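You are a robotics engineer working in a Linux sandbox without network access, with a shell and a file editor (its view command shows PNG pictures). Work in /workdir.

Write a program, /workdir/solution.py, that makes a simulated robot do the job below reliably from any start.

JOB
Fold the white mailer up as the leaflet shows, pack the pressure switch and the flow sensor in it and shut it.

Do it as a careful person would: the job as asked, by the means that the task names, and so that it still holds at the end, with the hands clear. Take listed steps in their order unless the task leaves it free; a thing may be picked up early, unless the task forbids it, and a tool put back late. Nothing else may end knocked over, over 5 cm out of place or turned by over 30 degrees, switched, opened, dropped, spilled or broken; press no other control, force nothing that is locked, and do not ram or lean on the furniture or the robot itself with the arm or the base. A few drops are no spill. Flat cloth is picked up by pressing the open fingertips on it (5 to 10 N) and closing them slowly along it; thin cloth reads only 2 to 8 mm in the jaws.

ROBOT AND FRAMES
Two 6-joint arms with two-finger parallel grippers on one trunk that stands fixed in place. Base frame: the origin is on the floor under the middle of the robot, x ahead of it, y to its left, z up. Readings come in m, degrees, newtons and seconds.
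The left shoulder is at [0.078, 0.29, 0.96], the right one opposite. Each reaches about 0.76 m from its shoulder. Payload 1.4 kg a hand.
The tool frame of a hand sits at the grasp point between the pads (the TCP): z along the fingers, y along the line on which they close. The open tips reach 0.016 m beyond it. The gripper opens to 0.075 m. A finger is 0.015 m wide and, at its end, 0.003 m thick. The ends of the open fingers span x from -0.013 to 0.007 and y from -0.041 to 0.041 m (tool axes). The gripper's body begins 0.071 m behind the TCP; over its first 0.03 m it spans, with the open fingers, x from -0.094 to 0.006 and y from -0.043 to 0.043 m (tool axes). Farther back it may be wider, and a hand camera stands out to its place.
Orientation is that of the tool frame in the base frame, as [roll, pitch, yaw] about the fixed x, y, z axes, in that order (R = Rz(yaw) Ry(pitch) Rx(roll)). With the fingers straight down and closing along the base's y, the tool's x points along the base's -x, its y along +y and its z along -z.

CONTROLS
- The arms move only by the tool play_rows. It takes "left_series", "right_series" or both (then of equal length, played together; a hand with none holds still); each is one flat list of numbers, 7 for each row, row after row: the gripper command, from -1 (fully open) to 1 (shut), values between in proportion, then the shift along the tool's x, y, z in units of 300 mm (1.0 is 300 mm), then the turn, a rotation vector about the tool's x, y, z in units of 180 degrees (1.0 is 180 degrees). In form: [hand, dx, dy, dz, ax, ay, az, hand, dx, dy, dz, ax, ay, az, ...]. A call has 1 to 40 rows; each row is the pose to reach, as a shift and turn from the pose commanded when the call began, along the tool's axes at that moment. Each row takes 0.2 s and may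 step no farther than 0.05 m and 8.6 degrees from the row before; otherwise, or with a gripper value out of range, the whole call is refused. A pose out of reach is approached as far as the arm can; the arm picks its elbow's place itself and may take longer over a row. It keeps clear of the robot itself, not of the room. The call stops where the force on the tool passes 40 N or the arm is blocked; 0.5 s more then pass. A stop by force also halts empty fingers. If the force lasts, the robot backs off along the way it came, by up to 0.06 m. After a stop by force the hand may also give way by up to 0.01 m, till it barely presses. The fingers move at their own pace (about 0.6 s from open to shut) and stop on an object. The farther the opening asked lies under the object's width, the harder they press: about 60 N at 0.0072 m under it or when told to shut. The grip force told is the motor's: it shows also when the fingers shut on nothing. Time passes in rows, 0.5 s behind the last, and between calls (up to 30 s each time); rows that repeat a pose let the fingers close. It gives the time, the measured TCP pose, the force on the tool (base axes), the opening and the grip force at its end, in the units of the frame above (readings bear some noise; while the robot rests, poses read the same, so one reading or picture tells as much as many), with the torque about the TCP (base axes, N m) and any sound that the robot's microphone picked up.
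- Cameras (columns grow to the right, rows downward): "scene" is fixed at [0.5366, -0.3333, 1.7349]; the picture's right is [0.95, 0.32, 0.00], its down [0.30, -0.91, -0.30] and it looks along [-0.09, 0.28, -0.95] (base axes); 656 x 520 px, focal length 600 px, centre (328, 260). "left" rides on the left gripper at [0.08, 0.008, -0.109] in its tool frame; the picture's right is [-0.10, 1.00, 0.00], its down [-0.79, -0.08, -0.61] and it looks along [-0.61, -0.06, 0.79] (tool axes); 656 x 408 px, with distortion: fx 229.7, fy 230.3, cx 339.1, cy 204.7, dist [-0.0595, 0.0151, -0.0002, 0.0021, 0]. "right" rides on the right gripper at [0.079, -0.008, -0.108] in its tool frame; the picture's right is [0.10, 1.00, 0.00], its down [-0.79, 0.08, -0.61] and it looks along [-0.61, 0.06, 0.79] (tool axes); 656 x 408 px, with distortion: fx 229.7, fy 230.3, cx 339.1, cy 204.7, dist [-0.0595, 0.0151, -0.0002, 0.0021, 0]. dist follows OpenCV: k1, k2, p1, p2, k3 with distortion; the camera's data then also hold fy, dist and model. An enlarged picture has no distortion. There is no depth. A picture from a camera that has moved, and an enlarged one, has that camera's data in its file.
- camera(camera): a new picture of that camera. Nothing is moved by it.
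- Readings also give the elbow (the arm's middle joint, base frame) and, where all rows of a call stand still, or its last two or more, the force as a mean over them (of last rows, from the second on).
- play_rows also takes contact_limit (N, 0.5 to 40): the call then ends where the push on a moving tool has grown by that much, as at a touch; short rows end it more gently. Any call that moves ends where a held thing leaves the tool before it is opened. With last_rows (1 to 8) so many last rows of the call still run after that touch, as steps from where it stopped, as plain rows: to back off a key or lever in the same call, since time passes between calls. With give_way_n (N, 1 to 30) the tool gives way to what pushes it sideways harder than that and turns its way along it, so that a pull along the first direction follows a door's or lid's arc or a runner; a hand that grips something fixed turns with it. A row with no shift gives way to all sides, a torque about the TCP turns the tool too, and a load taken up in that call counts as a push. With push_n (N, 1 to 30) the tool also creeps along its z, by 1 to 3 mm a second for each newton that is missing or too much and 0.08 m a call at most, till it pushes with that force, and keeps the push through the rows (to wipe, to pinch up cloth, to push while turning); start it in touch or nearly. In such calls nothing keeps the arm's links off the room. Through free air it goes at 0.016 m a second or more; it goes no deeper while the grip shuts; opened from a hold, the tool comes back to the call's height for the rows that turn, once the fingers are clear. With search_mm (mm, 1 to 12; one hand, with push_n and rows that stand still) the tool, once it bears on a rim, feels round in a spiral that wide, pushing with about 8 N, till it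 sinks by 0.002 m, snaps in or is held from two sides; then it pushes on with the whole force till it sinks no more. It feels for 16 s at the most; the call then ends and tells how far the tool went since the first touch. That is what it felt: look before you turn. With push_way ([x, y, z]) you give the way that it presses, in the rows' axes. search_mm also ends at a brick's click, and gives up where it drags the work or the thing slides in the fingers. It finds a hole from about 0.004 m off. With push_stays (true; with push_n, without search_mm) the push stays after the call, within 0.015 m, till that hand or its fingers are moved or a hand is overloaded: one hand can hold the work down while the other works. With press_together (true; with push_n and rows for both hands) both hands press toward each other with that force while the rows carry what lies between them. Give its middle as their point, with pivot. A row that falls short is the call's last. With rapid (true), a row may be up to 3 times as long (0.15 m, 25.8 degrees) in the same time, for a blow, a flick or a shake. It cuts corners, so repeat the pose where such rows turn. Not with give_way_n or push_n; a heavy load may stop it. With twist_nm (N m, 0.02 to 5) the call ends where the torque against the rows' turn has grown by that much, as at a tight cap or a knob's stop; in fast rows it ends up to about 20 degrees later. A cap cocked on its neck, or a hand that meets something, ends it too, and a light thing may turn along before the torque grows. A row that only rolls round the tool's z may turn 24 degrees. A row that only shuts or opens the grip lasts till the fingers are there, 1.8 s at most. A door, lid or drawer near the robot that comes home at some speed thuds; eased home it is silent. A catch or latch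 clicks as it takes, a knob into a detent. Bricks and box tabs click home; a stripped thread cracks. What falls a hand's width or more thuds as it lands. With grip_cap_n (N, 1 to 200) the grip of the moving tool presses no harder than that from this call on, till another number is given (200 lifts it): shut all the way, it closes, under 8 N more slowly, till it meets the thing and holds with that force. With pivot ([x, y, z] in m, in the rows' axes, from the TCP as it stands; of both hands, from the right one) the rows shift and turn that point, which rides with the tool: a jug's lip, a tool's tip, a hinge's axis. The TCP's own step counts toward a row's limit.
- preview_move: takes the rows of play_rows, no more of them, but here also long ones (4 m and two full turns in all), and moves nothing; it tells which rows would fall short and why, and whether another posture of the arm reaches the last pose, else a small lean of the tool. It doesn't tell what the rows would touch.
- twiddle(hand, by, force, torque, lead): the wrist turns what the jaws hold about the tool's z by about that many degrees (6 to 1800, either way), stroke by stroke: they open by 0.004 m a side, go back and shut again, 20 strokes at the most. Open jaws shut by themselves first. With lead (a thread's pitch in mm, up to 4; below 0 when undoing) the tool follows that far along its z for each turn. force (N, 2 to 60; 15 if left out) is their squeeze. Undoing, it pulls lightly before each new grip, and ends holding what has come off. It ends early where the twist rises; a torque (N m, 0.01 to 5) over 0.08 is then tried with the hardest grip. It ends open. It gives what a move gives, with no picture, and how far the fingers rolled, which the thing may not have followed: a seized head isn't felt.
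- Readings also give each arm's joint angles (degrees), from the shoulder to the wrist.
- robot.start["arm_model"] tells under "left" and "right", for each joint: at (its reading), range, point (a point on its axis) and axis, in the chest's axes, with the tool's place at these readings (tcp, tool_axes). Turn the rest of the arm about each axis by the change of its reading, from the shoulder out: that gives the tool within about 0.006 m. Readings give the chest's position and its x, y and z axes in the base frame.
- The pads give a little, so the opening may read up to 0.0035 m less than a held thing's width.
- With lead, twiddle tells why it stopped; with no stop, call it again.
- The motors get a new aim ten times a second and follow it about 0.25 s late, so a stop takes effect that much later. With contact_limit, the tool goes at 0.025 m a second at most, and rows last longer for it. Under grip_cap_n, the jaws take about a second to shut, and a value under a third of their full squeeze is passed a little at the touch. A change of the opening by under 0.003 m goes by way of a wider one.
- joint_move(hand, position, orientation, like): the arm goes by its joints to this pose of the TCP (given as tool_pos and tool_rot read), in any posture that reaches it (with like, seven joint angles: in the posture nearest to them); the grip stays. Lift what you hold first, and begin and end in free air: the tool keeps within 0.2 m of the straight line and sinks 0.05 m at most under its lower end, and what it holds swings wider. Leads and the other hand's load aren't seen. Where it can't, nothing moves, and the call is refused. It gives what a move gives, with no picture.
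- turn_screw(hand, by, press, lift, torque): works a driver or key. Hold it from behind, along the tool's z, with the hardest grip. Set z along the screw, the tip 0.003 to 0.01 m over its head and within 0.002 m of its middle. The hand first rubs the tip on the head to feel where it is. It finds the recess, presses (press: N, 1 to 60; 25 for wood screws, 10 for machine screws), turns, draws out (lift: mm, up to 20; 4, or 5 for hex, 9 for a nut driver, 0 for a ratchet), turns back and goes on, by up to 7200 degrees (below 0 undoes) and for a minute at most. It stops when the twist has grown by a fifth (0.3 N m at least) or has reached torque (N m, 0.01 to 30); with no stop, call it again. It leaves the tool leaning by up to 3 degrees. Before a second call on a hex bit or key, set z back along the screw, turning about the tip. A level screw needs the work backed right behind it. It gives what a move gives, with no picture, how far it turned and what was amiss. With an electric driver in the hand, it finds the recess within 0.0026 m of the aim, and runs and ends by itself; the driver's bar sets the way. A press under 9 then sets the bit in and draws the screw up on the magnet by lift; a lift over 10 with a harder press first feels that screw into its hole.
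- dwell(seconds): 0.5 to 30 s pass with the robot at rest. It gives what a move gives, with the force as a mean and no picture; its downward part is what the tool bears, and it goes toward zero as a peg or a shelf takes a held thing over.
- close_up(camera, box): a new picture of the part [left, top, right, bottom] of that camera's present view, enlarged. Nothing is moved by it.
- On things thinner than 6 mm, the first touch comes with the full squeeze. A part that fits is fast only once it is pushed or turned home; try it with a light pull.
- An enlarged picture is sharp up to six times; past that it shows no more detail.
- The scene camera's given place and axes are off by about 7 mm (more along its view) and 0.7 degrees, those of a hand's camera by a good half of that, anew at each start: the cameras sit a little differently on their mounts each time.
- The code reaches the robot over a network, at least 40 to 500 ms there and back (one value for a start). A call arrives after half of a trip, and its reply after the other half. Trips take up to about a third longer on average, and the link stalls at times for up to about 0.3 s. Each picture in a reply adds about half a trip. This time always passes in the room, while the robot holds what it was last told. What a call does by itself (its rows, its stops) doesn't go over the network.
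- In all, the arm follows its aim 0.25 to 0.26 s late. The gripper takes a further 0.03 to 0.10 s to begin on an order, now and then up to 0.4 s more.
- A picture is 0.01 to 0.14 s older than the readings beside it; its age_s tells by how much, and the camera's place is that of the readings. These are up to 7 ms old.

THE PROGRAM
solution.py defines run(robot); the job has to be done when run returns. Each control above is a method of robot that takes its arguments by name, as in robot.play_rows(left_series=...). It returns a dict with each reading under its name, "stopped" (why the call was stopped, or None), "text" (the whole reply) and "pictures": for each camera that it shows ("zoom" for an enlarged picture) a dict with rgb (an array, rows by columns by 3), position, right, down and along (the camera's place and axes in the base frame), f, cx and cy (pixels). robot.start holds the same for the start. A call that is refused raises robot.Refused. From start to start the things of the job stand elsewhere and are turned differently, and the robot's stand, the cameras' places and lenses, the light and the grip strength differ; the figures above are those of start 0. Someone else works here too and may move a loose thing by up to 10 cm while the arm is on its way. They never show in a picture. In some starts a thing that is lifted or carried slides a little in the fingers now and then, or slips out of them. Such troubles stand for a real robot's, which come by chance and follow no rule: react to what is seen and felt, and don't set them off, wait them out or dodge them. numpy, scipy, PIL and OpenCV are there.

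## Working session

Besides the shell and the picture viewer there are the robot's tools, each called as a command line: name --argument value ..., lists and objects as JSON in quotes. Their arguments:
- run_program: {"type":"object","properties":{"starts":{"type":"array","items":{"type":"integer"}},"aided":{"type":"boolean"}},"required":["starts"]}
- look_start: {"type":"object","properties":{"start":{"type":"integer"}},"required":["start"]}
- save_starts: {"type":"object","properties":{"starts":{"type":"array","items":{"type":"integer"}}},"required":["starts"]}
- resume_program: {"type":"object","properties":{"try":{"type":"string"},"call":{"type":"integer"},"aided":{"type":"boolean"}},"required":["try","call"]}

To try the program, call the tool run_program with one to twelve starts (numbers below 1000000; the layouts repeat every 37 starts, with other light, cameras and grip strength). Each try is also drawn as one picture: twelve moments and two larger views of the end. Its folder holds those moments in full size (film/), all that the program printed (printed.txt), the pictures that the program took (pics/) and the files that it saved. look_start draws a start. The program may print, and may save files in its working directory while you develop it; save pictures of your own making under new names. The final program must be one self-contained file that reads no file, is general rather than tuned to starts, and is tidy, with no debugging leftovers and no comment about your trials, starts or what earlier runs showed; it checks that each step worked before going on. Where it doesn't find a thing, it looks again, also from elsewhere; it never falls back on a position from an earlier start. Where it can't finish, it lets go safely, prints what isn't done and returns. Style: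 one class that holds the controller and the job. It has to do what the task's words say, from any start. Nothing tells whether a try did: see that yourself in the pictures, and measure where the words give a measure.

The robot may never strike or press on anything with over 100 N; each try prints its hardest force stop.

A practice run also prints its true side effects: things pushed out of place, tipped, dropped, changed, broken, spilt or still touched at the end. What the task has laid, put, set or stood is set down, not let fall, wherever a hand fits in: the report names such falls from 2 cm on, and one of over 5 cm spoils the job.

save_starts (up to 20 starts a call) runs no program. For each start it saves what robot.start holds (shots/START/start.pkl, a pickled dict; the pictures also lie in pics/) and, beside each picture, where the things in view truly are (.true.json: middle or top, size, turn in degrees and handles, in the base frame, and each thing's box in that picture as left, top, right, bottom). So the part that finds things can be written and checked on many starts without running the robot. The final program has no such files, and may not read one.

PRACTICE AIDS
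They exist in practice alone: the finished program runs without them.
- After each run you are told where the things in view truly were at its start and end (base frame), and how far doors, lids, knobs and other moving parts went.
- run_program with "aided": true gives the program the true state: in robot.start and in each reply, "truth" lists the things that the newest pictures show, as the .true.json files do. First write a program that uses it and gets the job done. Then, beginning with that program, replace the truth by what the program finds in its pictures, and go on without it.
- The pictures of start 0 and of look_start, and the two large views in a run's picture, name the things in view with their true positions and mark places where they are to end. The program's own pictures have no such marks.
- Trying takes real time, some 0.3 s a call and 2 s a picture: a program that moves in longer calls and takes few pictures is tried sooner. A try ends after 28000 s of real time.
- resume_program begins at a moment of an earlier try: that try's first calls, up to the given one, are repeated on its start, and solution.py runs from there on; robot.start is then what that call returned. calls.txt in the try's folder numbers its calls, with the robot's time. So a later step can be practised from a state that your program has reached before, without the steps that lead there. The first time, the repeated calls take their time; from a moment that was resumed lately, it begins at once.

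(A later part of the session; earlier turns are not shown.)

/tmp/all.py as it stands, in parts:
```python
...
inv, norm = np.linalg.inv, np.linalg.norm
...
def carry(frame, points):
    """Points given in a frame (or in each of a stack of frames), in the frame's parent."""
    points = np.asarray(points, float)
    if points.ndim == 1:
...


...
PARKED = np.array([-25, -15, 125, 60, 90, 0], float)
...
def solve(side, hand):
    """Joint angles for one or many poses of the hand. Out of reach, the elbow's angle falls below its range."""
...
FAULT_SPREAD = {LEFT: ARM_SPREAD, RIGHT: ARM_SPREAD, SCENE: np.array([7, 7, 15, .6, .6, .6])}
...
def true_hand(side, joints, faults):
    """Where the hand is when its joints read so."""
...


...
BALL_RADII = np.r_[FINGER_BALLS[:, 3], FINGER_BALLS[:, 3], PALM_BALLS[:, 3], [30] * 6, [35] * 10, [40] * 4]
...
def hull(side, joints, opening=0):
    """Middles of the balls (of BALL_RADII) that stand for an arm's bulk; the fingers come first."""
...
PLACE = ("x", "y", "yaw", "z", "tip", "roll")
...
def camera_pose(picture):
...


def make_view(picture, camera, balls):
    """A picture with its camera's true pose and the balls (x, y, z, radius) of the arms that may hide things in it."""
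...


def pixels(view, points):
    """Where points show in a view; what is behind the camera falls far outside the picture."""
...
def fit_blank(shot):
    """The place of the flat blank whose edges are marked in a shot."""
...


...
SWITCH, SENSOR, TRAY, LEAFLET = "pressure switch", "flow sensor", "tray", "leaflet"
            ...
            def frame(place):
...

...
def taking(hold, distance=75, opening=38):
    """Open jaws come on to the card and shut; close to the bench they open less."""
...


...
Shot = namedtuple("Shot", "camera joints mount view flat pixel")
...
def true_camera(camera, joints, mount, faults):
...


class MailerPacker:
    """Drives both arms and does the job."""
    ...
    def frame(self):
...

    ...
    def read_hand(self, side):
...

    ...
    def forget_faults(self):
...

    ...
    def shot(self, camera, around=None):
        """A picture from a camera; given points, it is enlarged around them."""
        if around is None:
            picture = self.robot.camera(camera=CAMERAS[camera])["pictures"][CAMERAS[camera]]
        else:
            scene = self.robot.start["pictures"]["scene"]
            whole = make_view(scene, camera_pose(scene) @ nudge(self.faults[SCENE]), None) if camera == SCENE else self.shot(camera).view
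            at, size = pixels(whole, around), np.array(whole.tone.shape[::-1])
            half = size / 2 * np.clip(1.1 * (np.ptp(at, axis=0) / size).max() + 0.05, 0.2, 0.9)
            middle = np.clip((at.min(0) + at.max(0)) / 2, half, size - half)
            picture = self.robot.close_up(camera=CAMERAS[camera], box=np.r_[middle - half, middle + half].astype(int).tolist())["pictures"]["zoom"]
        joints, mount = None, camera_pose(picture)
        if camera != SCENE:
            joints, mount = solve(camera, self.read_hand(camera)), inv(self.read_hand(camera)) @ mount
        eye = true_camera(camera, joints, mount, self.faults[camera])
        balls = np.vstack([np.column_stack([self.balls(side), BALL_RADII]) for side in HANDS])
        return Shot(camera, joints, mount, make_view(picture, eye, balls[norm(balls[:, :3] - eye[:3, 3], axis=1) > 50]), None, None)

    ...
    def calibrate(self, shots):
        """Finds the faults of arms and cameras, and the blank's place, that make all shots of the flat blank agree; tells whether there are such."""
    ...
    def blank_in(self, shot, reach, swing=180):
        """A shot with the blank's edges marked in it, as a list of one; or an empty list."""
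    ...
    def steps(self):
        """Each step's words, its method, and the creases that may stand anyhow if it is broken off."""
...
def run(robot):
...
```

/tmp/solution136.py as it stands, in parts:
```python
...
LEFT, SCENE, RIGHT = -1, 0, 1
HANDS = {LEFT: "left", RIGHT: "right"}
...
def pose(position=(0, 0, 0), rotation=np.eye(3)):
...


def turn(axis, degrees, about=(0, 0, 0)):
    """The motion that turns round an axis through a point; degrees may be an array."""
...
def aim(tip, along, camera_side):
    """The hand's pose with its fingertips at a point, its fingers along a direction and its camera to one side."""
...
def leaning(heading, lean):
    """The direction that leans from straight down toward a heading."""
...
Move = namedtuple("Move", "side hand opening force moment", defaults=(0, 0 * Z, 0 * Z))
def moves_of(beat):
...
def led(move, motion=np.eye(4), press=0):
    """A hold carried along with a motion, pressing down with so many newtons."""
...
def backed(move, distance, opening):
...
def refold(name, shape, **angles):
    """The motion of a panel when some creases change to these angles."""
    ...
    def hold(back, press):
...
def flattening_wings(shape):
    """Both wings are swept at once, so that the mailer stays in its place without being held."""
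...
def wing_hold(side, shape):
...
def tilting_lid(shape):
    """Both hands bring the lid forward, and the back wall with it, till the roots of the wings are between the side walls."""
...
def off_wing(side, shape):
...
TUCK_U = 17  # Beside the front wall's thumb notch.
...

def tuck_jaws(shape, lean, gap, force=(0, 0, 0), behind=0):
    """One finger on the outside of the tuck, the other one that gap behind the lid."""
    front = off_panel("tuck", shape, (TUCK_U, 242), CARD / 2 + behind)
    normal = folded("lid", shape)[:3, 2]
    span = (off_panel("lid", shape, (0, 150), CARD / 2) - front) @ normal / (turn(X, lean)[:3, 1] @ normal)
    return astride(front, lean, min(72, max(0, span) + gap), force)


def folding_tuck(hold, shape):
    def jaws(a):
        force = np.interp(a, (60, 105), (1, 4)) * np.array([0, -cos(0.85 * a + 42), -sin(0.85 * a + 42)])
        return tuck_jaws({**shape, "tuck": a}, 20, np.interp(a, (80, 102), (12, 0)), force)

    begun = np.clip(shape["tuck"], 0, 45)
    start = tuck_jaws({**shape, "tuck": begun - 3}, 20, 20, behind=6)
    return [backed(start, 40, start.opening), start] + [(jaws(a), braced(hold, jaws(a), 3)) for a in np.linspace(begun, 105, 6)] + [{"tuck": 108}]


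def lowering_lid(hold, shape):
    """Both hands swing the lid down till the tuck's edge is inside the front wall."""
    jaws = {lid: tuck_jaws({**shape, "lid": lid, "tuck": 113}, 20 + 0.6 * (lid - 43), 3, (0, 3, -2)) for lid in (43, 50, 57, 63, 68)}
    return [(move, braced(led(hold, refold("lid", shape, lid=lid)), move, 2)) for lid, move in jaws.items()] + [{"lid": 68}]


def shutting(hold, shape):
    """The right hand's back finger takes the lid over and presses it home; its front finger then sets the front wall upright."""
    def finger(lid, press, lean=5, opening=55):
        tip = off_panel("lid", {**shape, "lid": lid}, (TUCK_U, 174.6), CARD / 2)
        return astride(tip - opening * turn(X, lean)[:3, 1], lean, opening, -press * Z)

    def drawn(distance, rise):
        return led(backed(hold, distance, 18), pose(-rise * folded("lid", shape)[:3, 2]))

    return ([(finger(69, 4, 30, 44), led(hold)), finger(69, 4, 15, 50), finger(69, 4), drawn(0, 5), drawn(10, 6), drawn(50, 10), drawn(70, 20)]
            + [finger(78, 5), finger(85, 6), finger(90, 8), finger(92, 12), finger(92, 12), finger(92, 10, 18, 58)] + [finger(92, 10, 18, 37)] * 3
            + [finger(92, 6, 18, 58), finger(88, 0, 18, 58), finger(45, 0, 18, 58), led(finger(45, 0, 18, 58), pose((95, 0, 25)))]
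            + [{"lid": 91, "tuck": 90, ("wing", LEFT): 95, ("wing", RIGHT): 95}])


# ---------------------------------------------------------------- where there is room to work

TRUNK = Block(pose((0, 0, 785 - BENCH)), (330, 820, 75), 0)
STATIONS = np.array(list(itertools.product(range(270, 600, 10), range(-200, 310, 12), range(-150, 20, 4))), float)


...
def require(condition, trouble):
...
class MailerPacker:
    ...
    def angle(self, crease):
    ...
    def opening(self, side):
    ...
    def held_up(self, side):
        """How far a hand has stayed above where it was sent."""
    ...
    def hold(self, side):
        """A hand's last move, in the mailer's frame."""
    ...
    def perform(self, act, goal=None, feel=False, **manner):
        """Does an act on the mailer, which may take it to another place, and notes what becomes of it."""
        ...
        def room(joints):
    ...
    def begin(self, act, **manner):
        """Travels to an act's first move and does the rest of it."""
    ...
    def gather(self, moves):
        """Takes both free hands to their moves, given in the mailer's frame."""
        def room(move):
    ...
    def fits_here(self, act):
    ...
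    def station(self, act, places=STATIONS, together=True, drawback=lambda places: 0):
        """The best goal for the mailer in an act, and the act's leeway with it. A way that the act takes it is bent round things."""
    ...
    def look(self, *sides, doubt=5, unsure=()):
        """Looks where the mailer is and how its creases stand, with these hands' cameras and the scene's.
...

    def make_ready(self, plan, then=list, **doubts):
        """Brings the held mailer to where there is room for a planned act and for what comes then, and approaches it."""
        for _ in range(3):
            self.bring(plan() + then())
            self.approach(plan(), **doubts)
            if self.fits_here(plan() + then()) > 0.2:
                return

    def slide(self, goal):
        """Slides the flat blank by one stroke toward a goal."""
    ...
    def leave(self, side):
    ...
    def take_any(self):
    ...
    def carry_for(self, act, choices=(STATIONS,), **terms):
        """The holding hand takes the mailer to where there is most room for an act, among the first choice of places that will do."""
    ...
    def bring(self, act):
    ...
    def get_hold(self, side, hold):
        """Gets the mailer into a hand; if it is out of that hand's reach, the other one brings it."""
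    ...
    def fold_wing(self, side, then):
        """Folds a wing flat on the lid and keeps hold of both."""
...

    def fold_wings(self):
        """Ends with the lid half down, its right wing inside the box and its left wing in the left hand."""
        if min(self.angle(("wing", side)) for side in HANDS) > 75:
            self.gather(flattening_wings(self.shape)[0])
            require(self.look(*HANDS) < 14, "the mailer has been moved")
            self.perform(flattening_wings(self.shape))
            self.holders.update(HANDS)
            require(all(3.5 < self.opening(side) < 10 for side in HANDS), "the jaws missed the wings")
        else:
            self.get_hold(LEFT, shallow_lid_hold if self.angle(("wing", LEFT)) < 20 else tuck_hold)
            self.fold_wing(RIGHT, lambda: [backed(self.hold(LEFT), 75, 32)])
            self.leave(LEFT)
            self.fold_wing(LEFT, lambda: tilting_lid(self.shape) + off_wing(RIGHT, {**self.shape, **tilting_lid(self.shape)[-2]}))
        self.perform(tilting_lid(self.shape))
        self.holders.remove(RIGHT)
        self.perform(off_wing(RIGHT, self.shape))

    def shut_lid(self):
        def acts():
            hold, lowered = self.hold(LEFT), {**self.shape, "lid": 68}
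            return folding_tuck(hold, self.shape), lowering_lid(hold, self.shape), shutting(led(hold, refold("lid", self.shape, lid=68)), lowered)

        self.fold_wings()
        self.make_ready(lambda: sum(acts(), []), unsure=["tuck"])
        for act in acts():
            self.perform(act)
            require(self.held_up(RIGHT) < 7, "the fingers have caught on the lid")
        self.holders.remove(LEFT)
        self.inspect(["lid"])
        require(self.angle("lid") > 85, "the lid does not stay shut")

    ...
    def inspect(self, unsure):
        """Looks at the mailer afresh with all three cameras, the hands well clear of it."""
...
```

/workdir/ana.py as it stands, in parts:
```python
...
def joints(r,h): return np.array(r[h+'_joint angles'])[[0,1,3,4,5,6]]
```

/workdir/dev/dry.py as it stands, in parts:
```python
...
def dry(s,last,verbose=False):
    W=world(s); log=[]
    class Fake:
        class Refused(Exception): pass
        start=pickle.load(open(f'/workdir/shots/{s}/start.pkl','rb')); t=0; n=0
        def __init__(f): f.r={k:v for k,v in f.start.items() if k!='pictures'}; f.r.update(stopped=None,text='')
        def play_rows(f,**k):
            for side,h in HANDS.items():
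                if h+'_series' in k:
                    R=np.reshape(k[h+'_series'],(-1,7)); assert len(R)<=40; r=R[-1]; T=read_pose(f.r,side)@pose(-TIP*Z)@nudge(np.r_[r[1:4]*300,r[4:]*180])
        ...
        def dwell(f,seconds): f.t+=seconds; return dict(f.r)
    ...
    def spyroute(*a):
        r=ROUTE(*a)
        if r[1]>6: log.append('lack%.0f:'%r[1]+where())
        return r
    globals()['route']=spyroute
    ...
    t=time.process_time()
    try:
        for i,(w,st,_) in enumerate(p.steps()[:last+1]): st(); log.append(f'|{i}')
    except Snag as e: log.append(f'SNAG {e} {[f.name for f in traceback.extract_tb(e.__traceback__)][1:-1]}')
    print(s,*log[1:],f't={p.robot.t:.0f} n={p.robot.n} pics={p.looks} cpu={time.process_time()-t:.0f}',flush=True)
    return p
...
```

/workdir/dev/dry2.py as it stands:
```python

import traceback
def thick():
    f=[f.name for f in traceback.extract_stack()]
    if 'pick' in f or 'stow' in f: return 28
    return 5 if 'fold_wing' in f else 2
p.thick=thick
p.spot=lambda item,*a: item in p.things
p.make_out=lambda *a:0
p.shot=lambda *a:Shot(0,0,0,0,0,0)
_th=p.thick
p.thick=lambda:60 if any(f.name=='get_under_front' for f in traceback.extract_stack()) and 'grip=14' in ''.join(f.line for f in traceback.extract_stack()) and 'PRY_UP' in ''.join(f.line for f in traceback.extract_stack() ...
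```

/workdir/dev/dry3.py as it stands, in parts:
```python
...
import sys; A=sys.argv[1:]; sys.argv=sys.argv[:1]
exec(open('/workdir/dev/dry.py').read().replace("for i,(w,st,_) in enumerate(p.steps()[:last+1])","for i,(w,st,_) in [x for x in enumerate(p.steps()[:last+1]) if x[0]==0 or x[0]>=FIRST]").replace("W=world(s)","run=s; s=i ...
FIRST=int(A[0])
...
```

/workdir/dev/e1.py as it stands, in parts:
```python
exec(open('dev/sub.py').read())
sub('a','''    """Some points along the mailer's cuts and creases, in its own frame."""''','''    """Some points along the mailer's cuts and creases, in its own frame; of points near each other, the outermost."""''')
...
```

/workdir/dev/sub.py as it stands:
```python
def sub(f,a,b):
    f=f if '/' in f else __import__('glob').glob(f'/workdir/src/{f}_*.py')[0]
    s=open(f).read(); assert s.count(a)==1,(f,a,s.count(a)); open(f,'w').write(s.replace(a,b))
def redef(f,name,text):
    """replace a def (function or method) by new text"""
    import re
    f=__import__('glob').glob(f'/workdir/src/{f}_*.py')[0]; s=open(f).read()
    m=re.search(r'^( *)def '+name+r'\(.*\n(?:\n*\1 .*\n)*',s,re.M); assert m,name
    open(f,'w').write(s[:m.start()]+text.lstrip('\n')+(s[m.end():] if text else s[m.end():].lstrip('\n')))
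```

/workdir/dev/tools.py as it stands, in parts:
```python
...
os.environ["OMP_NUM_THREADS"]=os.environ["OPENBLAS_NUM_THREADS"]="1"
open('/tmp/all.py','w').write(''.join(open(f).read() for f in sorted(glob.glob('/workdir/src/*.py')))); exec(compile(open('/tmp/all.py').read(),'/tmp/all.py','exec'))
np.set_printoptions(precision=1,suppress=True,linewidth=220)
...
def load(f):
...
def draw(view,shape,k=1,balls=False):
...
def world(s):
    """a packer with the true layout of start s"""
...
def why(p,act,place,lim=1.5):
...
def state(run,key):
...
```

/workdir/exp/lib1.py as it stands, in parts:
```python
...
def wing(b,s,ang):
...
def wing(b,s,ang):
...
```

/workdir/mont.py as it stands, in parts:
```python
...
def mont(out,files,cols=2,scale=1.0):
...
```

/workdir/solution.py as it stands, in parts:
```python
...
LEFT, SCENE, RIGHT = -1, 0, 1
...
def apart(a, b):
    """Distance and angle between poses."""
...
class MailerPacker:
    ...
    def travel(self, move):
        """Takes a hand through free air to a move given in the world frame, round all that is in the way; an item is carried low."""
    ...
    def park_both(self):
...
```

```bash
cd /workdir; cat > /tmp/e.py <<'E'
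exec(open('dev/sub.py').read())
redef('d','astride','''
def astride(side, front_finger, lean, opening, force):
    """A hand with one finger ahead of the other, the front one at a point."""
    hand = pose(front_finger) @ turn(X, lean) @ aim(opening / 2 * Y, leaning(180, side * 20), side * X)
    return Move(side, hand, opening, np.array(force, float))
''')
sub('d','def tuck_jaws(shape, lean,','def tuck_jaws(side, shape, lean,')
sub('d','(TUCK_U, 242)','(side * TUCK_U, 242)')
sub('d','return astride(front, lean,','return astride(side, front, lean,')
sub('d','tuck_jaws({**shape, "tuck": a}','tuck_jaws(-hold.side, {**shape, "tuck": a}')
sub('d','tuck_jaws({**shape, "tuck": begun - 3}','tuck_jaws(-hold.side, {**shape, "tuck": begun - 3}')
sub('d','tuck_jaws({**shape, "lid": lid,','tuck_jaws(-hold.side, {**shape, "lid": lid,')
sub('d','''"""The right hand's back finger takes''','''"""The free hand's back finger takes''')
sub('d','(TUCK_U, 174.6)','(-hold.side * TUCK_U, 174.6)')
sub('d','return astride(tip - opening','return astride(-hold.side, tip - opening')
sub('d','pose((95, 0, 25))','pose((-hold.side * 95, 0, 25))')
sub('d','''("wing", LEFT): 95, ("wing", RIGHT): 95}])
''','''("wing", LEFT): 95, ("wing", RIGHT): 95}])


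def closing(hold, shape):
    """The acts that shut the tilted lid, which one hand holds by its wing."""
    lowered = led(hold, refold("lid", shape, lid=68))
    return folding_tuck(hold, shape), lowering_lid(hold, shape), shutting(lowered, {**shape, "lid": 68})
''')
redef('g','make_ready','''
    def make_ready(self, plan, then=list, **doubts):
        """Brings the held mailer to where there is room for a planned act and for what comes then, and approaches it."""
        for _ in range(3):
            self.bring(plan() + then())
            self.begin(plan()[:1])
            if self.look(plan()[0].side, **doubts) < 14 and self.fits_here(plan() + then()) > 0.2:
                return
''')
redef('g','fold_wings','''
    def lid_holder(self):
        """The hand that is to hold the lid while the other one tucks it in: the left one, unless that leaves little room."""
        def leeway(side):
            return self.station([tilted] + sum(closing(wing_hold(side, tilted), tilted), []))[1]

        tilted = {**self.shape, "back": 91, "lid": 41, ("wing", LEFT): 95, ("wing", RIGHT): 95}
        return LEFT if leeway(LEFT) > min(leeway(RIGHT) - 0.3, 0.9) else RIGHT

    def fold_wings(self, holder):
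        """Ends with the lid half down, one wing in the holder's jaws and the other one inside the box."""
        def tilting():
            return tilting_lid(self.shape) + off_wing(-holder, {**self.shape, **tilting_lid(self.shape)[-2]})

        if min(self.angle(("wing", side)) for side in HANDS) > 75:
            if self.fits_here(flattening_wings(self.shape) + tilting()) < -0.4:
                self.take_any()
                self.carry_for(flattening_wings(self.shape) + tilting())
                self.leave(*self.holders)
                self.inspect(["lid", "tuck"])
            self.gather(flattening_wings(self.shape)[0])
            require(self.look(*HANDS) < 14, "the mailer has been moved")
            self.perform(flattening_wings(self.shape))
            self.holders.update(HANDS)
            require(all(3.5 < self.opening(side) < 10 for side in HANDS), "the jaws missed the wings")
        else:
            self.get_hold(LEFT, shallow_lid_hold if self.angle(("wing", LEFT)) < 20 else tuck_hold)
            self.fold_wing(RIGHT, lambda: [backed(self.hold(LEFT), 75, 32)])
            self.leave(LEFT)
            self.fold_wing(LEFT, tilting)
        self.perform(tilting_lid(self.shape))
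        self.holders.remove(-holder)
        self.perform(off_wing(-holder, self.shape))
''')
redef('g','shut_lid','''
    def shut_lid(self):
        holder = self.lid_holder()
        self.fold_wings(holder)
        self.make_ready(lambda: sum(closing(self.hold(holder), self.shape), []), unsure=["tuck"])
        for act in closing(self.hold(holder), self.shape):
            self.perform(act)
            require(self.held_up(-holder) < 7, "the fingers have caught on the lid")
        self.holders.remove(holder)
        self.inspect(["lid"])
        require(self.angle("lid") > 85, "the lid does not stay shut")
''')
E
python3 /tmp/e.py; cat > /tmp/t3.py <<'E'
exec(open('/workdir/dev/tools.py').read())
sh={'front':90,'back':91,'lid':41,'tuck':53}
M=np.diag([-1,1,1,1.]); N=np.diag([1,-1,1,1.])
A,B=(sum(closing(wing_hold(s,sh),sh),[])+off_wing(-s,sh) for s in (-1,1))
e=0
for a,b in zip(A,B):
    if isinstance(a,dict): continue
    for m,n in zip(moves_of(a),moves_of(b)):
        assert m.side==-n.side
        e=max(e,np.abs(M@m.hand@N-n.hand).max(),abs(m.opening-n.opening),np.abs(m.force*(-1,1,1)-n.force).max(),np.abs(m.moment*np.array((1,-1,-1))-n.moment).max())
print('mirror error',e)
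import importlib.util
old={}; exec(open('/tmp/solution136.py').read(),old)
h=old['wing_hold'](-1,sh); O=old['folding_tuck'](h,sh)+old['lowering_lid'](h,sh)+old['shutting'](old['led'](h,old['refold']('lid',sh,lid=68)),{**sh,'lid':68})
print('vs old',max(np.abs(m.hand-n.hand).max() for a,b in zip(A,O) if not isinstance(a,dict) for m,n in zip(moves_of(a),moves_of(b))))
E
python3 /tmp/t3.py; ls -d runs/13[025]_* | awk -F'start' '{printf "%s(%d) ", $0, $2%37}'
```

```text
mirror error 1.1102230246251565e-16
runs/130_start100(26) runs/130_start101(27) runs/130_start79(5) runs/130_start80(6) runs/130_start81(7) runs/130_start82(8) runs/130_start83(9) runs/130_start85(11) runs/130_start87(13) runs/130_start89(15) runs/130_start93(19) runs/130_start97(23) runs/132_start101(27) runs/132_start103(29) runs/132_start104(30) runs/132_start105(31) runs/132_start107(33) runs/132_start108(34) runs/132_start109(35) runs/132_start84(10) runs/132_start93(19) runs/132_start94(20) runs/132_start97(23) runs/132_start99(25) runs/135_start111(0) runs/135_start112(1) runs/135_start113(2) runs/135_start114(3) runs/135_start115(4) runs/135_start123(12) runs/135_start125(14) runs/135_start128(17) runs/135_start129(18) runs/135_start133(22) runs/135_start139(28) runs/135_start143(32) Traceback (most recent call last):
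  File "/tmp/t3.py", line 15, in <module>
    print('vs old',max(np.abs(m.hand-n.hand).max() for a,b in zip(A,O) if not isinstance(a,dict) for m,n in zip(moves_of(a),moves_of(b))))
                   ~~~^^^^^^^^^^^^^^^^^^^^^^^^^^^^^^^^^^^^^^^^^^^^^^^^^^^^^^^^^^^^^^^^^^^^^^^^^^^^^^^^^^^^^^^^^^^^^^^^^^^^^^^^^^^^^^^^^^^
  File "/tmp/t3.py", line 15, in <genexpr>
    print('vs old',max(np.abs(m.hand-n.hand).max() for a,b in zip(A,O) if not isinstance(a,dict) for m,n in zip(moves_of(a),moves_of(b))))
                                     ^^^^^^
AttributeError: 'int' object has no attribute 'hand'
```

save_starts --starts '[131]'

```text
shots/131: start.pkl, pics/000_scene.true.json, pics/000_right.true.json, pics/000_left.true.json
```

```bash
cd /workdir; sed -i 's/zip(moves_of(a),moves_of(b))))$/zip(moves_of(a),old["moves_of"](b))))/' /tmp/t3.py; python3 /tmp/t3.py; sed -i "s/return 5 if 'fold_wing' in f else 2/return 5 if 'fold_wing' in f or ('fold_wings' in f and 'take' not in f) else 2/" dev/dry2.py; time python3 dev/dry3.py 13 13 132_start101 130_start83 132_start99 135_start115 135_start128 135_start143 135_start139 132_start104
```

```text
mirror error 1.1102230246251565e-16
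vs old 0.0
132_start101 0.1@450,148,-82 2.4@400,184,-66 2.0@360,136,-82 1.0@402,130,-77 2.5@410,184,-70 |13 t=120 n=30 pics=8 cpu=28
130_start83 0.6@480,112,-86 2.7@410,172,-70 2.0@360,136,-82 1.4@383,62,-88 2.7@400,160,-70 |13 t=120 n=30 pics=8 cpu=32
135_start115 0.2@460,124,-86 2.4@420,208,-70 3.1@360,220,-58 1.9@343,150,-78 1.6@406,95,-81 2.6@410,160,-70 |13 t=130 n=34 pics=10 cpu=56
132_start99 0.5@380,-32,-106 2.5@410,196,-66 3.2@340,184,-62 2.0@336,115,-84 1.6@351,21,-94 2.5@407,165,-71 |13 t=132 n=34 pics=10 cpu=73
135_start128 0.1@450,124,-86 2.6@420,208,-66 2.0@352,121,-84 1.3@398,109,-80 2.7@410,172,-70 |13 t=121 n=30 pics=8 cpu=39
135_start143 0.8@430,4,-98 2.7@430,208,-70 2.1@410,160,-78 1.8@411,33,-91 2.3@390,148,-70 |13 t=120 n=30 pics=8 cpu=29
135_start139 1.4@410,-56,-106 2.5@410,184,-70 2.1@350,112,-86 2.0@389,18,-89 1.2@401,-50,-105 |13 t=120 n=30 pics=8 cpu=37
132_start104 1.4@500,88,-86 2.3@410,208,-66 1.9@388,178,-76 1.1@428,127,-79 0.9@487,98,-85 |13 t=124 n=31 pics=8 cpu=39
real	3m7.796s
user	3m45.661s
sys	1m48.789s
```

```bash
cd /workdir; cat > /tmp/t4.py <<'E'
import sys; A=sys.argv[1:]; sys.argv=sys.argv[:1]
exec(open('/workdir/dev/dry.py').read().replace("for i,(w,st,_) in enumerate(p.steps()[:last+1])","for i,(w,st,_) in [x for x in enumerate(p.steps()[:last+1]) if x[0]==0 or x[0]>=13]").replace("W=world(s)","run=s; s=int(run.split('start')[1])%37; W=state(run,13); W.shape.update(SH); W.things[TRAY].frame[2,3]=0; W.L=world(s).L").replace("print(s,","print(run,"))
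for pl,lid in (((436,184,-54),23),((430,110,-100),50)):
    SH={**dict(zip(PLACE,pl)),'lid':lid,'tuck':57,('wing',-1):103,('wing',1):103}
    dry('132_start101',13)
E
python3 /tmp/t4.py > /tmp/t4.out 2>&1 &
cat > /tmp/t5.py <<'E'
exec(open('/workdir/dev/tools.py').read().replace('/tmp/all.py','/tmp/all5.py'))
S=pickle.load(open('/workdir/shots/131/start.pkl','rb'))
class R: start=S
p=MailerPacker(R)
mounts={s:inv(p.read_hand(s))@camera_pose(S['pictures'][HANDS[s]]) for s in HANDS}
files=sorted(glob.glob('/workdir/runs/136_start131/pics/*.png'))[:75]
print([f.split('/')[-1][:-4] for f in files])
pickle.dump(mounts,open('/tmp/m131.pkl','wb'))
print(FAULT_SPREAD)
E
python3 /tmp/t5.py; grep -n -A14 "^def true_hand\|^def shoulder_seat" src/a_geo.py | cut -d- -f2- ; wait; cat /tmp/t4.out
```

```text
['000_left', '000_right', '000_scene', '008_scene', '009_scene', '010_zoom', '011_zoom', '014_left', '016_left', '019_left', '022_left', '025_left', '027_left', '030_left', '033_left', '037_right', '040_right', '042_right', '045_right', '047_right', '050_right', '052_right', '056_scene', '057_scene', '058_zoom', '059_zoom', '062_left', '064_left', '067_left', '070_left', '072_left', '075_left', '077_left', '079_left', '083_right', '086_right', '088_right', '094_right', '097_right', '102_right', '105_scene', '106_scene', '107_zoom', '108_zoom', '110_left', '112_left', '115_left', '117_left', '120_left', '122_left', '124_left', '127_left', '130_right', '133_right', '135_right', '137_right', '140_right', '142_right', '144_right', '147_zoom', '148_scene', '149_zoom', '152_left', '153_right', '154_zoom', '170_left', '171_right', '172_zoom', '175_left', '176_right', '177_zoom', '192_left', '193_right', '194_zoom', '199_left']
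{-1: array([ 0.4,  0.5,  0.5,  3.5,  3.5,  3.5,  3. ,  3. ,  8. ,  0.3,  0.3,  0.3, 14. ,  9. , 10. ]), 1: array([ 0.4,  0.5,  0.5,  3.5,  3.5,  3.5,  3. ,  3. ,  8. ,  0.3,  0.3,  0.3, 14. ,  9. , 10. ]), 0: array([ 7. ,  7. , 15. ,  0.6,  0.6,  0.6])}
170:def shoulder_seat(faults):
    return pose(faults[12:]) @ turn(Y, -SHOULDER_PITCH, (SHOULDER_X, 0, SHOULDER_Z - 41))


174:def true_hand(side, joints, faults):
    """Where the hand is when its joints read so."""
    return shoulder_seat(faults) @ chain(side, joints + faults[:6] + sag(side, joints))[0]


def true_joints(side, hand, faults):
    """What the joints read when the hand is there."""
    joints = solve(side, inv(shoulder_seat(faults)) @ hand) - faults[:6]
    return joints - sag(side, joints - sag(side, joints))


def strain(side, joints, pushes):
    """How far the soft joints must be led on for the fingertips to exert these forces and moments (N, N mm)."""
    hand, points, axes = chain(side, joints)
    levers = np.concatenate([np.cross(axes, hand[..., None, :3, 3] - points), axes], -1)
132_start101 0.1@450,148,-82 2.9@430,196,-70 SNAG the mailer lies where no hand can take it ['shut_lid', 'fold_wings', 'take_any'] t=5 n=4 pics=0 cpu=3
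132_start101 0.1@450,148,-82 3.0@440,172,-74 SNAG the mailer lies where no hand can take it ['shut_lid', 'fold_wings', 'take_any'] t=5 n=4 pics=0 cpu=3
```

```bash
cd /workdir; cat > /tmp/t5.py <<'E'
exec(open('/workdir/dev/tools.py').read().replace('/tmp/all.py','/tmp/all5.py'))
S=pickle.load(open('/workdir/shots/131/start.pkl','rb'))
class R: start=S
p=MailerPacker(R)
mounts={s:inv(p.read_hand(s))@camera_pose(S['pictures'][HANDS[s]]) for s in HANDS}
D='/workdir/runs/136_start131/pics/'
def shot(n):
    cam={'left':-1,'right':1}.get(n[4:],0); pic=load(D+n+'.png'); joints,mount=None,camera_pose(pic); Q={s:PARKED for s in HANDS}
    if cam: joints,mount=solve(cam,mount@inv(mounts[cam])),mounts[cam]; Q[cam]=joints
    eye=true_camera(cam,joints,mount,p.faults[cam])
    balls=np.vstack([np.column_stack([hull(s,solve(s,true_hand(s,Q[s],p.faults[s])),0),BALL_RADII]) for s in HANDS])
    return Shot(cam,joints,mount,make_view(pic,eye,balls[norm(balls[:,:3]-eye[:3,3],axis=1)>50]),None,None)
real=least_squares
def spy(f,x,**k):
    r=real(f,x,**k); spy.r=r; return r
least_squares=spy
for names in (['008_scene','011_zoom', '014_left', '016_left', '019_left', '022_left', '025_left', '027_left', '030_left', '033_left', '037_right', '040_right', '042_right', '045_right', '047_right', '050_right', '052_right'],['105_scene','108_zoom', '110_left', '112_left', '115_left', '117_left', '120_left', '122_left', '124_left', '127_left', '130_right', '133_right', '135_right', '137_right', '140_right', '142_right', '144_right']):
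    p.forget_faults(); shots=p.blank_in(shot(names[0]),360); p.shape=fit_blank(shots[0]); shots=p.blank_in(shot(names[1]),60,24)
    for n in names[2:]:
        sh=shot(n); b=p.blank_in(sh,100,24); ok=p.calibrate(shots+b); shots=shots+b if ok else shots; x=spy.r.x[3:]
        print(n,sh.joints.round(),len(b),ok,'worst %d %.1f'%(np.abs(x).argmax(),np.abs(x).max()),p.faults[sh.camera][[3,4,5,12,13,14]],flush=True)
E
python3 /tmp/t5.py > /tmp/t5.out 2>&1 &
cat > /tmp/t6.py <<'E'
exec(open('/workdir/dev/tools.py').read())
p=state('132_start101',13)
for pl,lid in (((436,184,-54),23),((430,110,-100),50),((516,43,-82),55),((400,160,-70),55),((400,160,-70),23),((400,160,-70),0)):
    p.shape.update({**dict(zip(PLACE,pl)),'lid':lid,'tuck':57,('wing',-1):103,('wing',1):103}); print('---',pl,lid)
    d={k:v for k,v in p.shape.items() if k not in PLACE}
    for s in HANDS:
        for h in (tuck_hold,wall_hold,front_hold): print(s,h.__name__,end=' '); why(p,taking(h(s,p.shape)),p.place,0.3)
    print('flatten',end=' '); why(p,[d]+flattening_wings(p.shape),p.place,0.3)
E
python3 /tmp/t6.py; sed -n 165,184p src/d_acts.py; wait; cat /tmp/t5.out
```

```text
--- (436, 184, -54) 23
-1 tuck_hold [436. 184. -54.] {'Lj3+': (-2.6, 0), 'Lj4-': (-5.3, 0)}
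-1 wall_hold [436. 184. -54.] {}
-1 front_hold [436. 184. -54.] {}
1 tuck_hold [436. 184. -54.] {'Rj3-': (-6.1, 0), 'Rj4+': (-3.7, 0), 'Rj5-': (-1.1, 0), 'Rj6+': (-8.9, 0)}
1 wall_hold [436. 184. -54.] {}
1 front_hold [436. 184. -54.] {'Rj3-': (-6.5, 0), 'Rj4+': (-1.0, 0)}
flatten [436. 184. -54.] {'Rj3-': (-16.4, 2), 'Rj4+': (-1.4, 1), 'Rj6-': (0.2, 1)}
--- (430, 110, -100) 50
-1 tuck_hold [ 430.  110. -100.] {'Lj4+': (-5.1, 1), 'Lj5-': (-1.2, 2)}
-1 wall_hold [ 430.  110. -100.] {}
-1 front_hold [ 430.  110. -100.] {}
1 tuck_hold [ 430.  110. -100.] {'Rj4-': (-5.0, 0), 'Rtrunk': (-1.6, 0)}
1 wall_hold [ 430.  110. -100.] {}
1 front_hold [ 430.  110. -100.] {'Rj6+': (-5.1, 0)}
flatten [ 430.  110. -100.] {'Lj6-': (-7.7, 1)}
--- (516, 43, -82) 55
-1 tuck_hold [516.  43. -82.] {'Lj4-': (-6.7, 0)}
-1 wall_hold [516.  43. -82.] {}
-1 front_hold [516.  43. -82.] {}
1 tuck_hold [516.  43. -82.] {'Rj4-': (-3.1, 0)}
1 wall_hold [516.  43. -82.] {}
1 front_hold [516.  43. -82.] {}
flatten [516.  43. -82.] {'card': (-3.9, 14)}
--- (400, 160, -70) 55
-1 tuck_hold [400. 160. -70.] {'Lj4+': (-0.4, 0), 'Lj5-': (-1.3, 0), 'Ltrunk': (-6.9, 0), 'Ltable': (-1.0, 0), 'Lj4-': (-13.1, 1)}
-1 wall_hold [400. 160. -70.] {'Ltrunk': (-2.4, 0)}
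-1 front_hold [400. 160. -70.] {}
1 tuck_hold [400. 160. -70.] {'Rj4-': (-3.1, 0)}
1 wall_hold [400. 160. -70.] {}
1 front_hold [400. 160. -70.] {'Rj6+': (-0.2, 0)}
flatten [400. 160. -70.] {'Lj6-': (0.2, 1), 'Lj3+': (0.1, 6)}
--- (400, 160, -70) 23
-1 tuck_hold [400. 160. -70.] {'Lj5-': (-1.7, 0), 'Lj6-': (-7.1, 0), 'Lj3+': (-0.7, 1), 'Lj4-': (-2.6, 2)}
-1 wall_hold [400. 160. -70.] {'Ltrunk': (-2.4, 0)}
-1 front_hold [400. 160. -70.] {}
1 tuck_hold [400. 160. -70.] {}
1 wall_hold [400. 160. -70.] {}
1 front_hold [400. 160. -70.] {'Rj6+': (-0.2, 0)}
flatten [400. 160. -70.] {}
--- (400, 160, -70) 0
-1 tuck_hold [400. 160. -70.] {'Lj5-': (-1.0, 0), 'Lj6-': (-2.6, 0)}
-1 wall_hold [400. 160. -70.] {'Ltrunk': (-2.4, 0)}
-1 front_hold [400. 160. -70.] {}
1 tuck_hold [400. 160. -70.] {}
1 wall_hold [400. 160. -70.] {}
1 front_hold [400. 160. -70.] {'Rj6+': (-0.2, 0)}
flatten [400. 160. -70.] {'Rj3-': (-7.3, 2), 'Rj4+': (-0.1, 1)}
def ear_hold(side, shape):
    return Move(side, in_panel(("back ear", side), shape, (side * 99, 87), (-side * cos(40), -sin(40)), (0, -1)))


def wall_hold(side, _):
    return Move(side, aim((side * 80, 3, 37), leaning(90, 55), -Y))


def raising_back(angle):
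    """Folds the back wall far over by its left ear, taking the mailer along to where the arm can do so."""
    def hold(back, press):
        return led(ear_hold(LEFT, {"back": back}), press=press)

    act = []
    for share in np.linspace(0, 1, 11)[1:]:
        back = angle + share * (100 - angle)
        act += [share, {"back": back}, hold(back, 2)]
    return act + [hold(back, 3) for back in (115, 130, 144, 144, 125, 105, 78)] + [{"back": 70}]


014_left [21. 22. 99. 37. 90.  4.] 1 True worst 34 1.0 [ 1.6  1.9 -0.7  5.4 -5.6 -0.9]
016_left [ 19.  -2. 159. -26.  75. -81.] 1 True worst 8 1.0 [ 1.8  1.7 -0.7  2.9 -3.7 -2.2]
019_left [ 37.  51.  53.  78. 102. -68.] 1 True worst 8 1.2 [ 1.7  1.8 -0.6  2.3 -3.1  0.2]
022_left [-11.  46.  80.  52.  39. -25.] 1 True worst 6 1.3 [ 1.7  1.9 -0.3  2.2 -3.1  1.5]
025_left [ 55.  42.  71.  72. 129.  33.] 1 True worst 8 1.3 [ 1.9  2.  -0.3  2.2 -3.4  1.3]
027_left [-10.   4. 148. -13.  51.  32.] 1 True worst 8 1.3 [ 1.8  2.1 -0.2  1.8 -3.2  1.5]
030_left [ 8. 52. 47. 79. 75. 55.] 1 True worst 8 1.3 [ 1.9  2.1 -0.2  1.4 -3.   1.3]
033_left [ 31.   6. 161. -40. 105.  85.] 1 True worst 8 1.4 [ 1.8  2.1 -0.1  1.  -2.8  2. ]
037_right [46. 35. 83. 28. 89. -4.] 1 True worst 18 1.7 [ -6.1  -1.5   2.3 -18.8  -2.7  -2.6]
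040_right [  25.   18.  126.    0.   60. -104.] 1 True worst 18 1.7 [ -6.1  -1.    2.4 -19.6   0.6  -3.8]
042_right [ 49.  55.  39.  74.  90. -91.] 1 False worst 16 6.8 [ -6.1  -1.    2.4 -19.6   0.6  -3.8]
045_right [ 55.  19. 120.   5. 103. -65.] 0 True worst 18 1.7 [ -6.1  -1.    2.4 -19.6   0.6  -3.8]
047_right [ 62.  67.  34.  66. 127.  -3.] 1 False worst 17 12.4 [ -6.1  -1.    2.4 -19.6   0.6  -3.8]
050_right [ 49.  28. 123. -16. 106.  82.] 1 True worst 22 2.0 [ -6.7  -0.7   2.9 -21.6  -6.    4.8]
052_right [40. 60. 37. 71. 87. 91.] 1 False worst 17 16.4 [ -6.7  -0.7   2.9 -21.6  -6.    4.8]
110_left [ 28.  18. 104.  37.  92.  -7.] 1 True worst 34 0.9 [ 1.4  1.8 -0.7  3.8 -5.4 -1.4]
112_left [  1.  -5. 152.  -5.  54. -86.] 1 True worst 8 1.1 [ 2.   1.8 -0.7  2.3 -4.  -2.6]
115_left [ 37.  55.  46.  77. 101. -72.] 1 True worst 8 1.4 [ 2.   1.8 -0.6  1.5 -2.9 -0.2]
117_left [ -9.  41.  76.  65.  44. -36.] 1 True worst 8 1.3 [ 2.1  1.8 -0.6  2.1 -3.1  0.2]
120_left [ 53. -14. 157.  -4. 123. -30.] 1 True worst 8 1.4 [ 1.9  1.9 -0.3  1.7 -2.6  1.4]
122_left [ 56.  49.  64.  74. 133.  28.] 1 True worst 8 1.5 [ 2.2  2.  -0.3  1.6 -3.  -0.6]
124_left [ 6. 56. 46. 78. 75. 66.] 1 True worst 8 1.5 [ 1.9  2.  -0.2  1.6 -2.8  0.4]
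127_left [ 52. -10. 153.   0. 125. 104.] 1 True worst 8 1.5 [ 2.   2.  -0.3  1.5 -2.8 -0. ]
130_right [40. 33. 86. 26. 82. -1.] 1 True worst 18 1.7 [ -6.   -1.3   2.3 -18.8  -2.   -2.6]
133_right [  50.   52.   50.   66.   97. -100.] 1 True worst 18 1.7 [ -6.   -0.9   2.5 -17.9  -2.1  -3. ]
135_right [ 30.  24. 110.  11.  64. -79.] 1 True worst 22 1.9 [ -5.4  -1.1   2.3 -21.   -3.2   0.1]
137_right [ 59.  29. 121. -15. 114. -58.] 1 True worst 22 2.8 [ -6.   -0.1   3.  -24.3  -6.8   3.8]
140_right [ 64.  63.  28.  83. 124.   4.] 1 False worst 15 6.2 [ -6.   -0.1   3.  -24.3  -6.8   3.8]
142_right [ 48.  30. 118.  -9. 104.  83.] 1 True worst 22 2.5 [ -5.9  -0.3   3.  -23.8  -6.8   4.4]
144_right [38. 51. 45. 73. 85. 92.] 1 False worst 25 3.2 [ -5.9  -0.3   3.  -23.8  -6.8   4.4]
```

```bash
cd /workdir; python3 - <<'E'
s=open('/tmp/t5.py').read()
s=s[:s.index('for names in')]+'''
names=['105_scene','108_zoom', '110_left', '112_left', '115_left', '130_right', '133_right', '135_right', '137_right', '142_right']
p.forget_faults(); shots=p.blank_in(shot(names[0]),360); p.shape=fit_blank(shots[0]); shots=p.blank_in(shot(names[1]),60,24)
for n in names[2:]:
    b=p.blank_in(shot(n),100,24); shots=shots+b if p.calibrate(shots+b) else shots
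print(p.faults[1]); out=[]
for n in ('130_right','042_right','045_right','047_right','052_right','140_right','144_right','133_right','137_right'):
    sh=shot(n); im=draw(sh.view,p.shape); b=p.blank_in(sh,100,24)
    for x in b:
        for q in x.pixel: cv2.circle(im,tuple(q.astype(int)),2,(255,0,255),-1)
        m=pixels(sh.view,carry(p.frame,x.flat))-x.pixel; print(n,m.mean(0),m.std(0),len(m),json.load(open(D+n+'.json')).get('age_s'))
    cv2.imwrite(f'/tmp/{n}.png',im); out.append(f'/tmp/{n}.png')
os.system('python3 mont.py 3 0.7 '+' '.join(out))
'''
exec(s)
E
cp v/a.png v/b.png
```

```text
[  0.4   0.3  -1.   -5.9  -0.3   3.   -1.7  -7.4   1.3   0.2   0.2   0.2 -24.1  -5.6   4.4]
130_right [-0.   0.2] [0.3 0.1] 24 0.023
042_right [-20.2   2.9] [4.2 2.1] 23 0.039
047_right [-8.1 17.9] [5.4 7.6] 26 0.018
052_right [33.   5.8] [6.7 3. ] 24 0.036
140_right [-4.8 20.7] [3.2 5.5] 28 0.023
144_right [19.2  2.4] [3.2 1.7] 24 0.016
133_right [ 0.3 -0.4] [0.2 0.1] 23 0.046
137_right [-0.4  0.5] [0.2 0.2] 23 0.045
```

View /workdir/v/b.png

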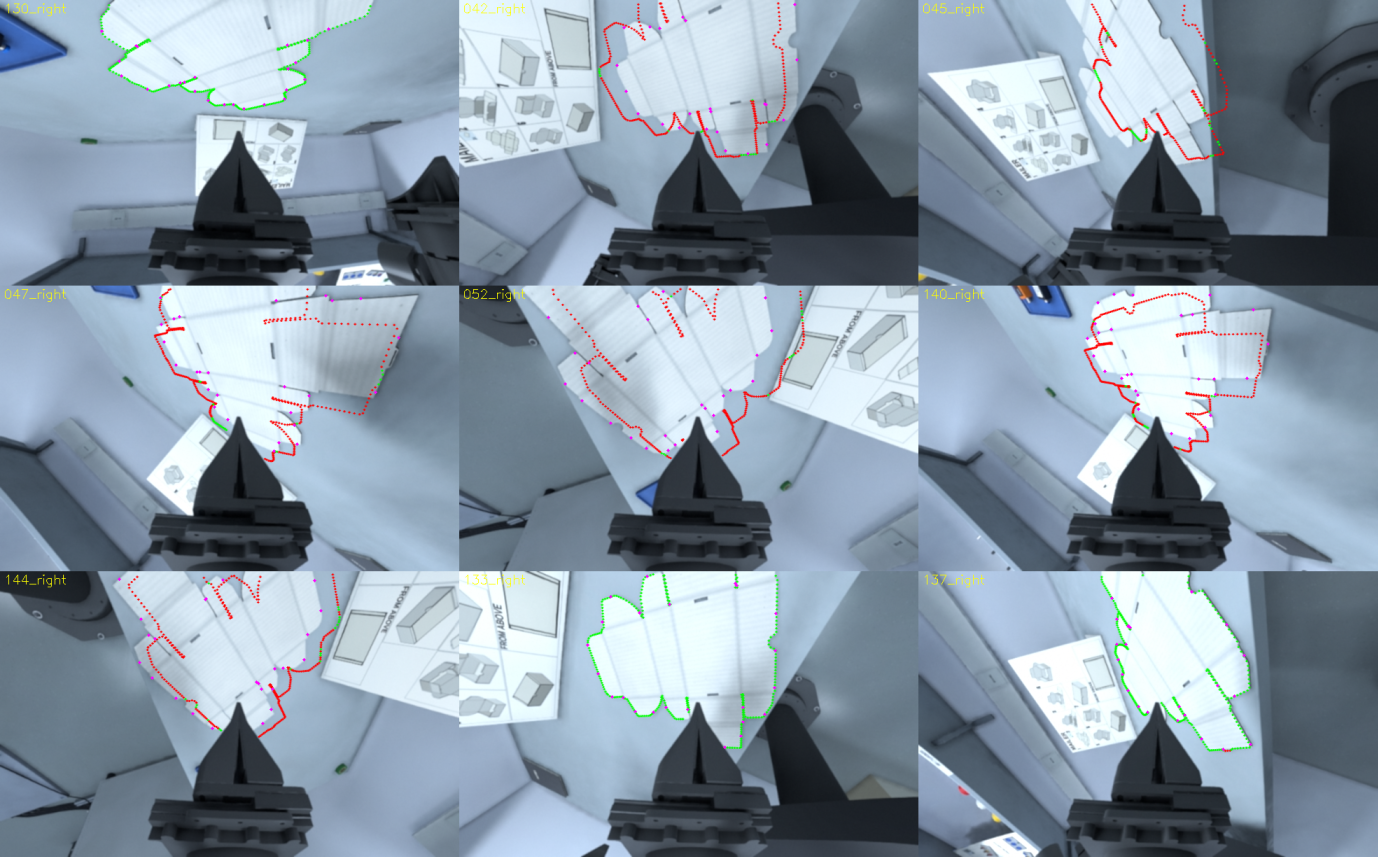

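```bash
cd /workdir; python3 build.py final; cat >> solution.py <<'E'


def run(robot):
    np.set_printoptions(precision=1,suppress=True,linewidth=200)
    p=MailerPacker(robot); p.park_both(); shots=p.blank_in(p.shot(SCENE),360); p.shape=fit_blank(shots[0])
    for q in ([46,35,83,28,89,-4],[25,18,126,0,60,-104],[49,55,39,74,90,-91],[55,19,120,5,103,-65],[62,67,34,66,127,-3]):
        p.travel(Move(RIGHT,true_hand(RIGHT,np.array(q,float),p.faults[RIGHT])))
        print(q,np.array(p.reading['right_joint angles']),p.reading['time_s'])
        S=[p.shot(RIGHT) for k in range(3)]; r=robot.dwell(seconds=0.5); S.append(p.shot(RIGHT))
        print('   ',np.array(r['right_joint angles']),r['time_s'],[np.round(apart(s.view.pose,S[-1].view.pose),1) for s in S[:-1]],
              [np.round(cv2.phaseCorrelate(s.view.rgb[:170,:,1].astype('f4'),S[-1].view.rgb[:170,:,1].astype('f4'))[0],1) for s in S[:-1]])
E
grep -c REJECTED runs/13[025]_*/out.txt | grep -v ':0'; grep -h "camera did not" runs/13*/printed.txt | wc -l
```

```text
runs/130_start101/out.txt:1
runs/130_start79/out.txt:1
runs/132_start101/out.txt:1
runs/132_start94/out.txt:2
runs/135_start111/out.txt:3
runs/135_start133/out.txt:2
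2
```

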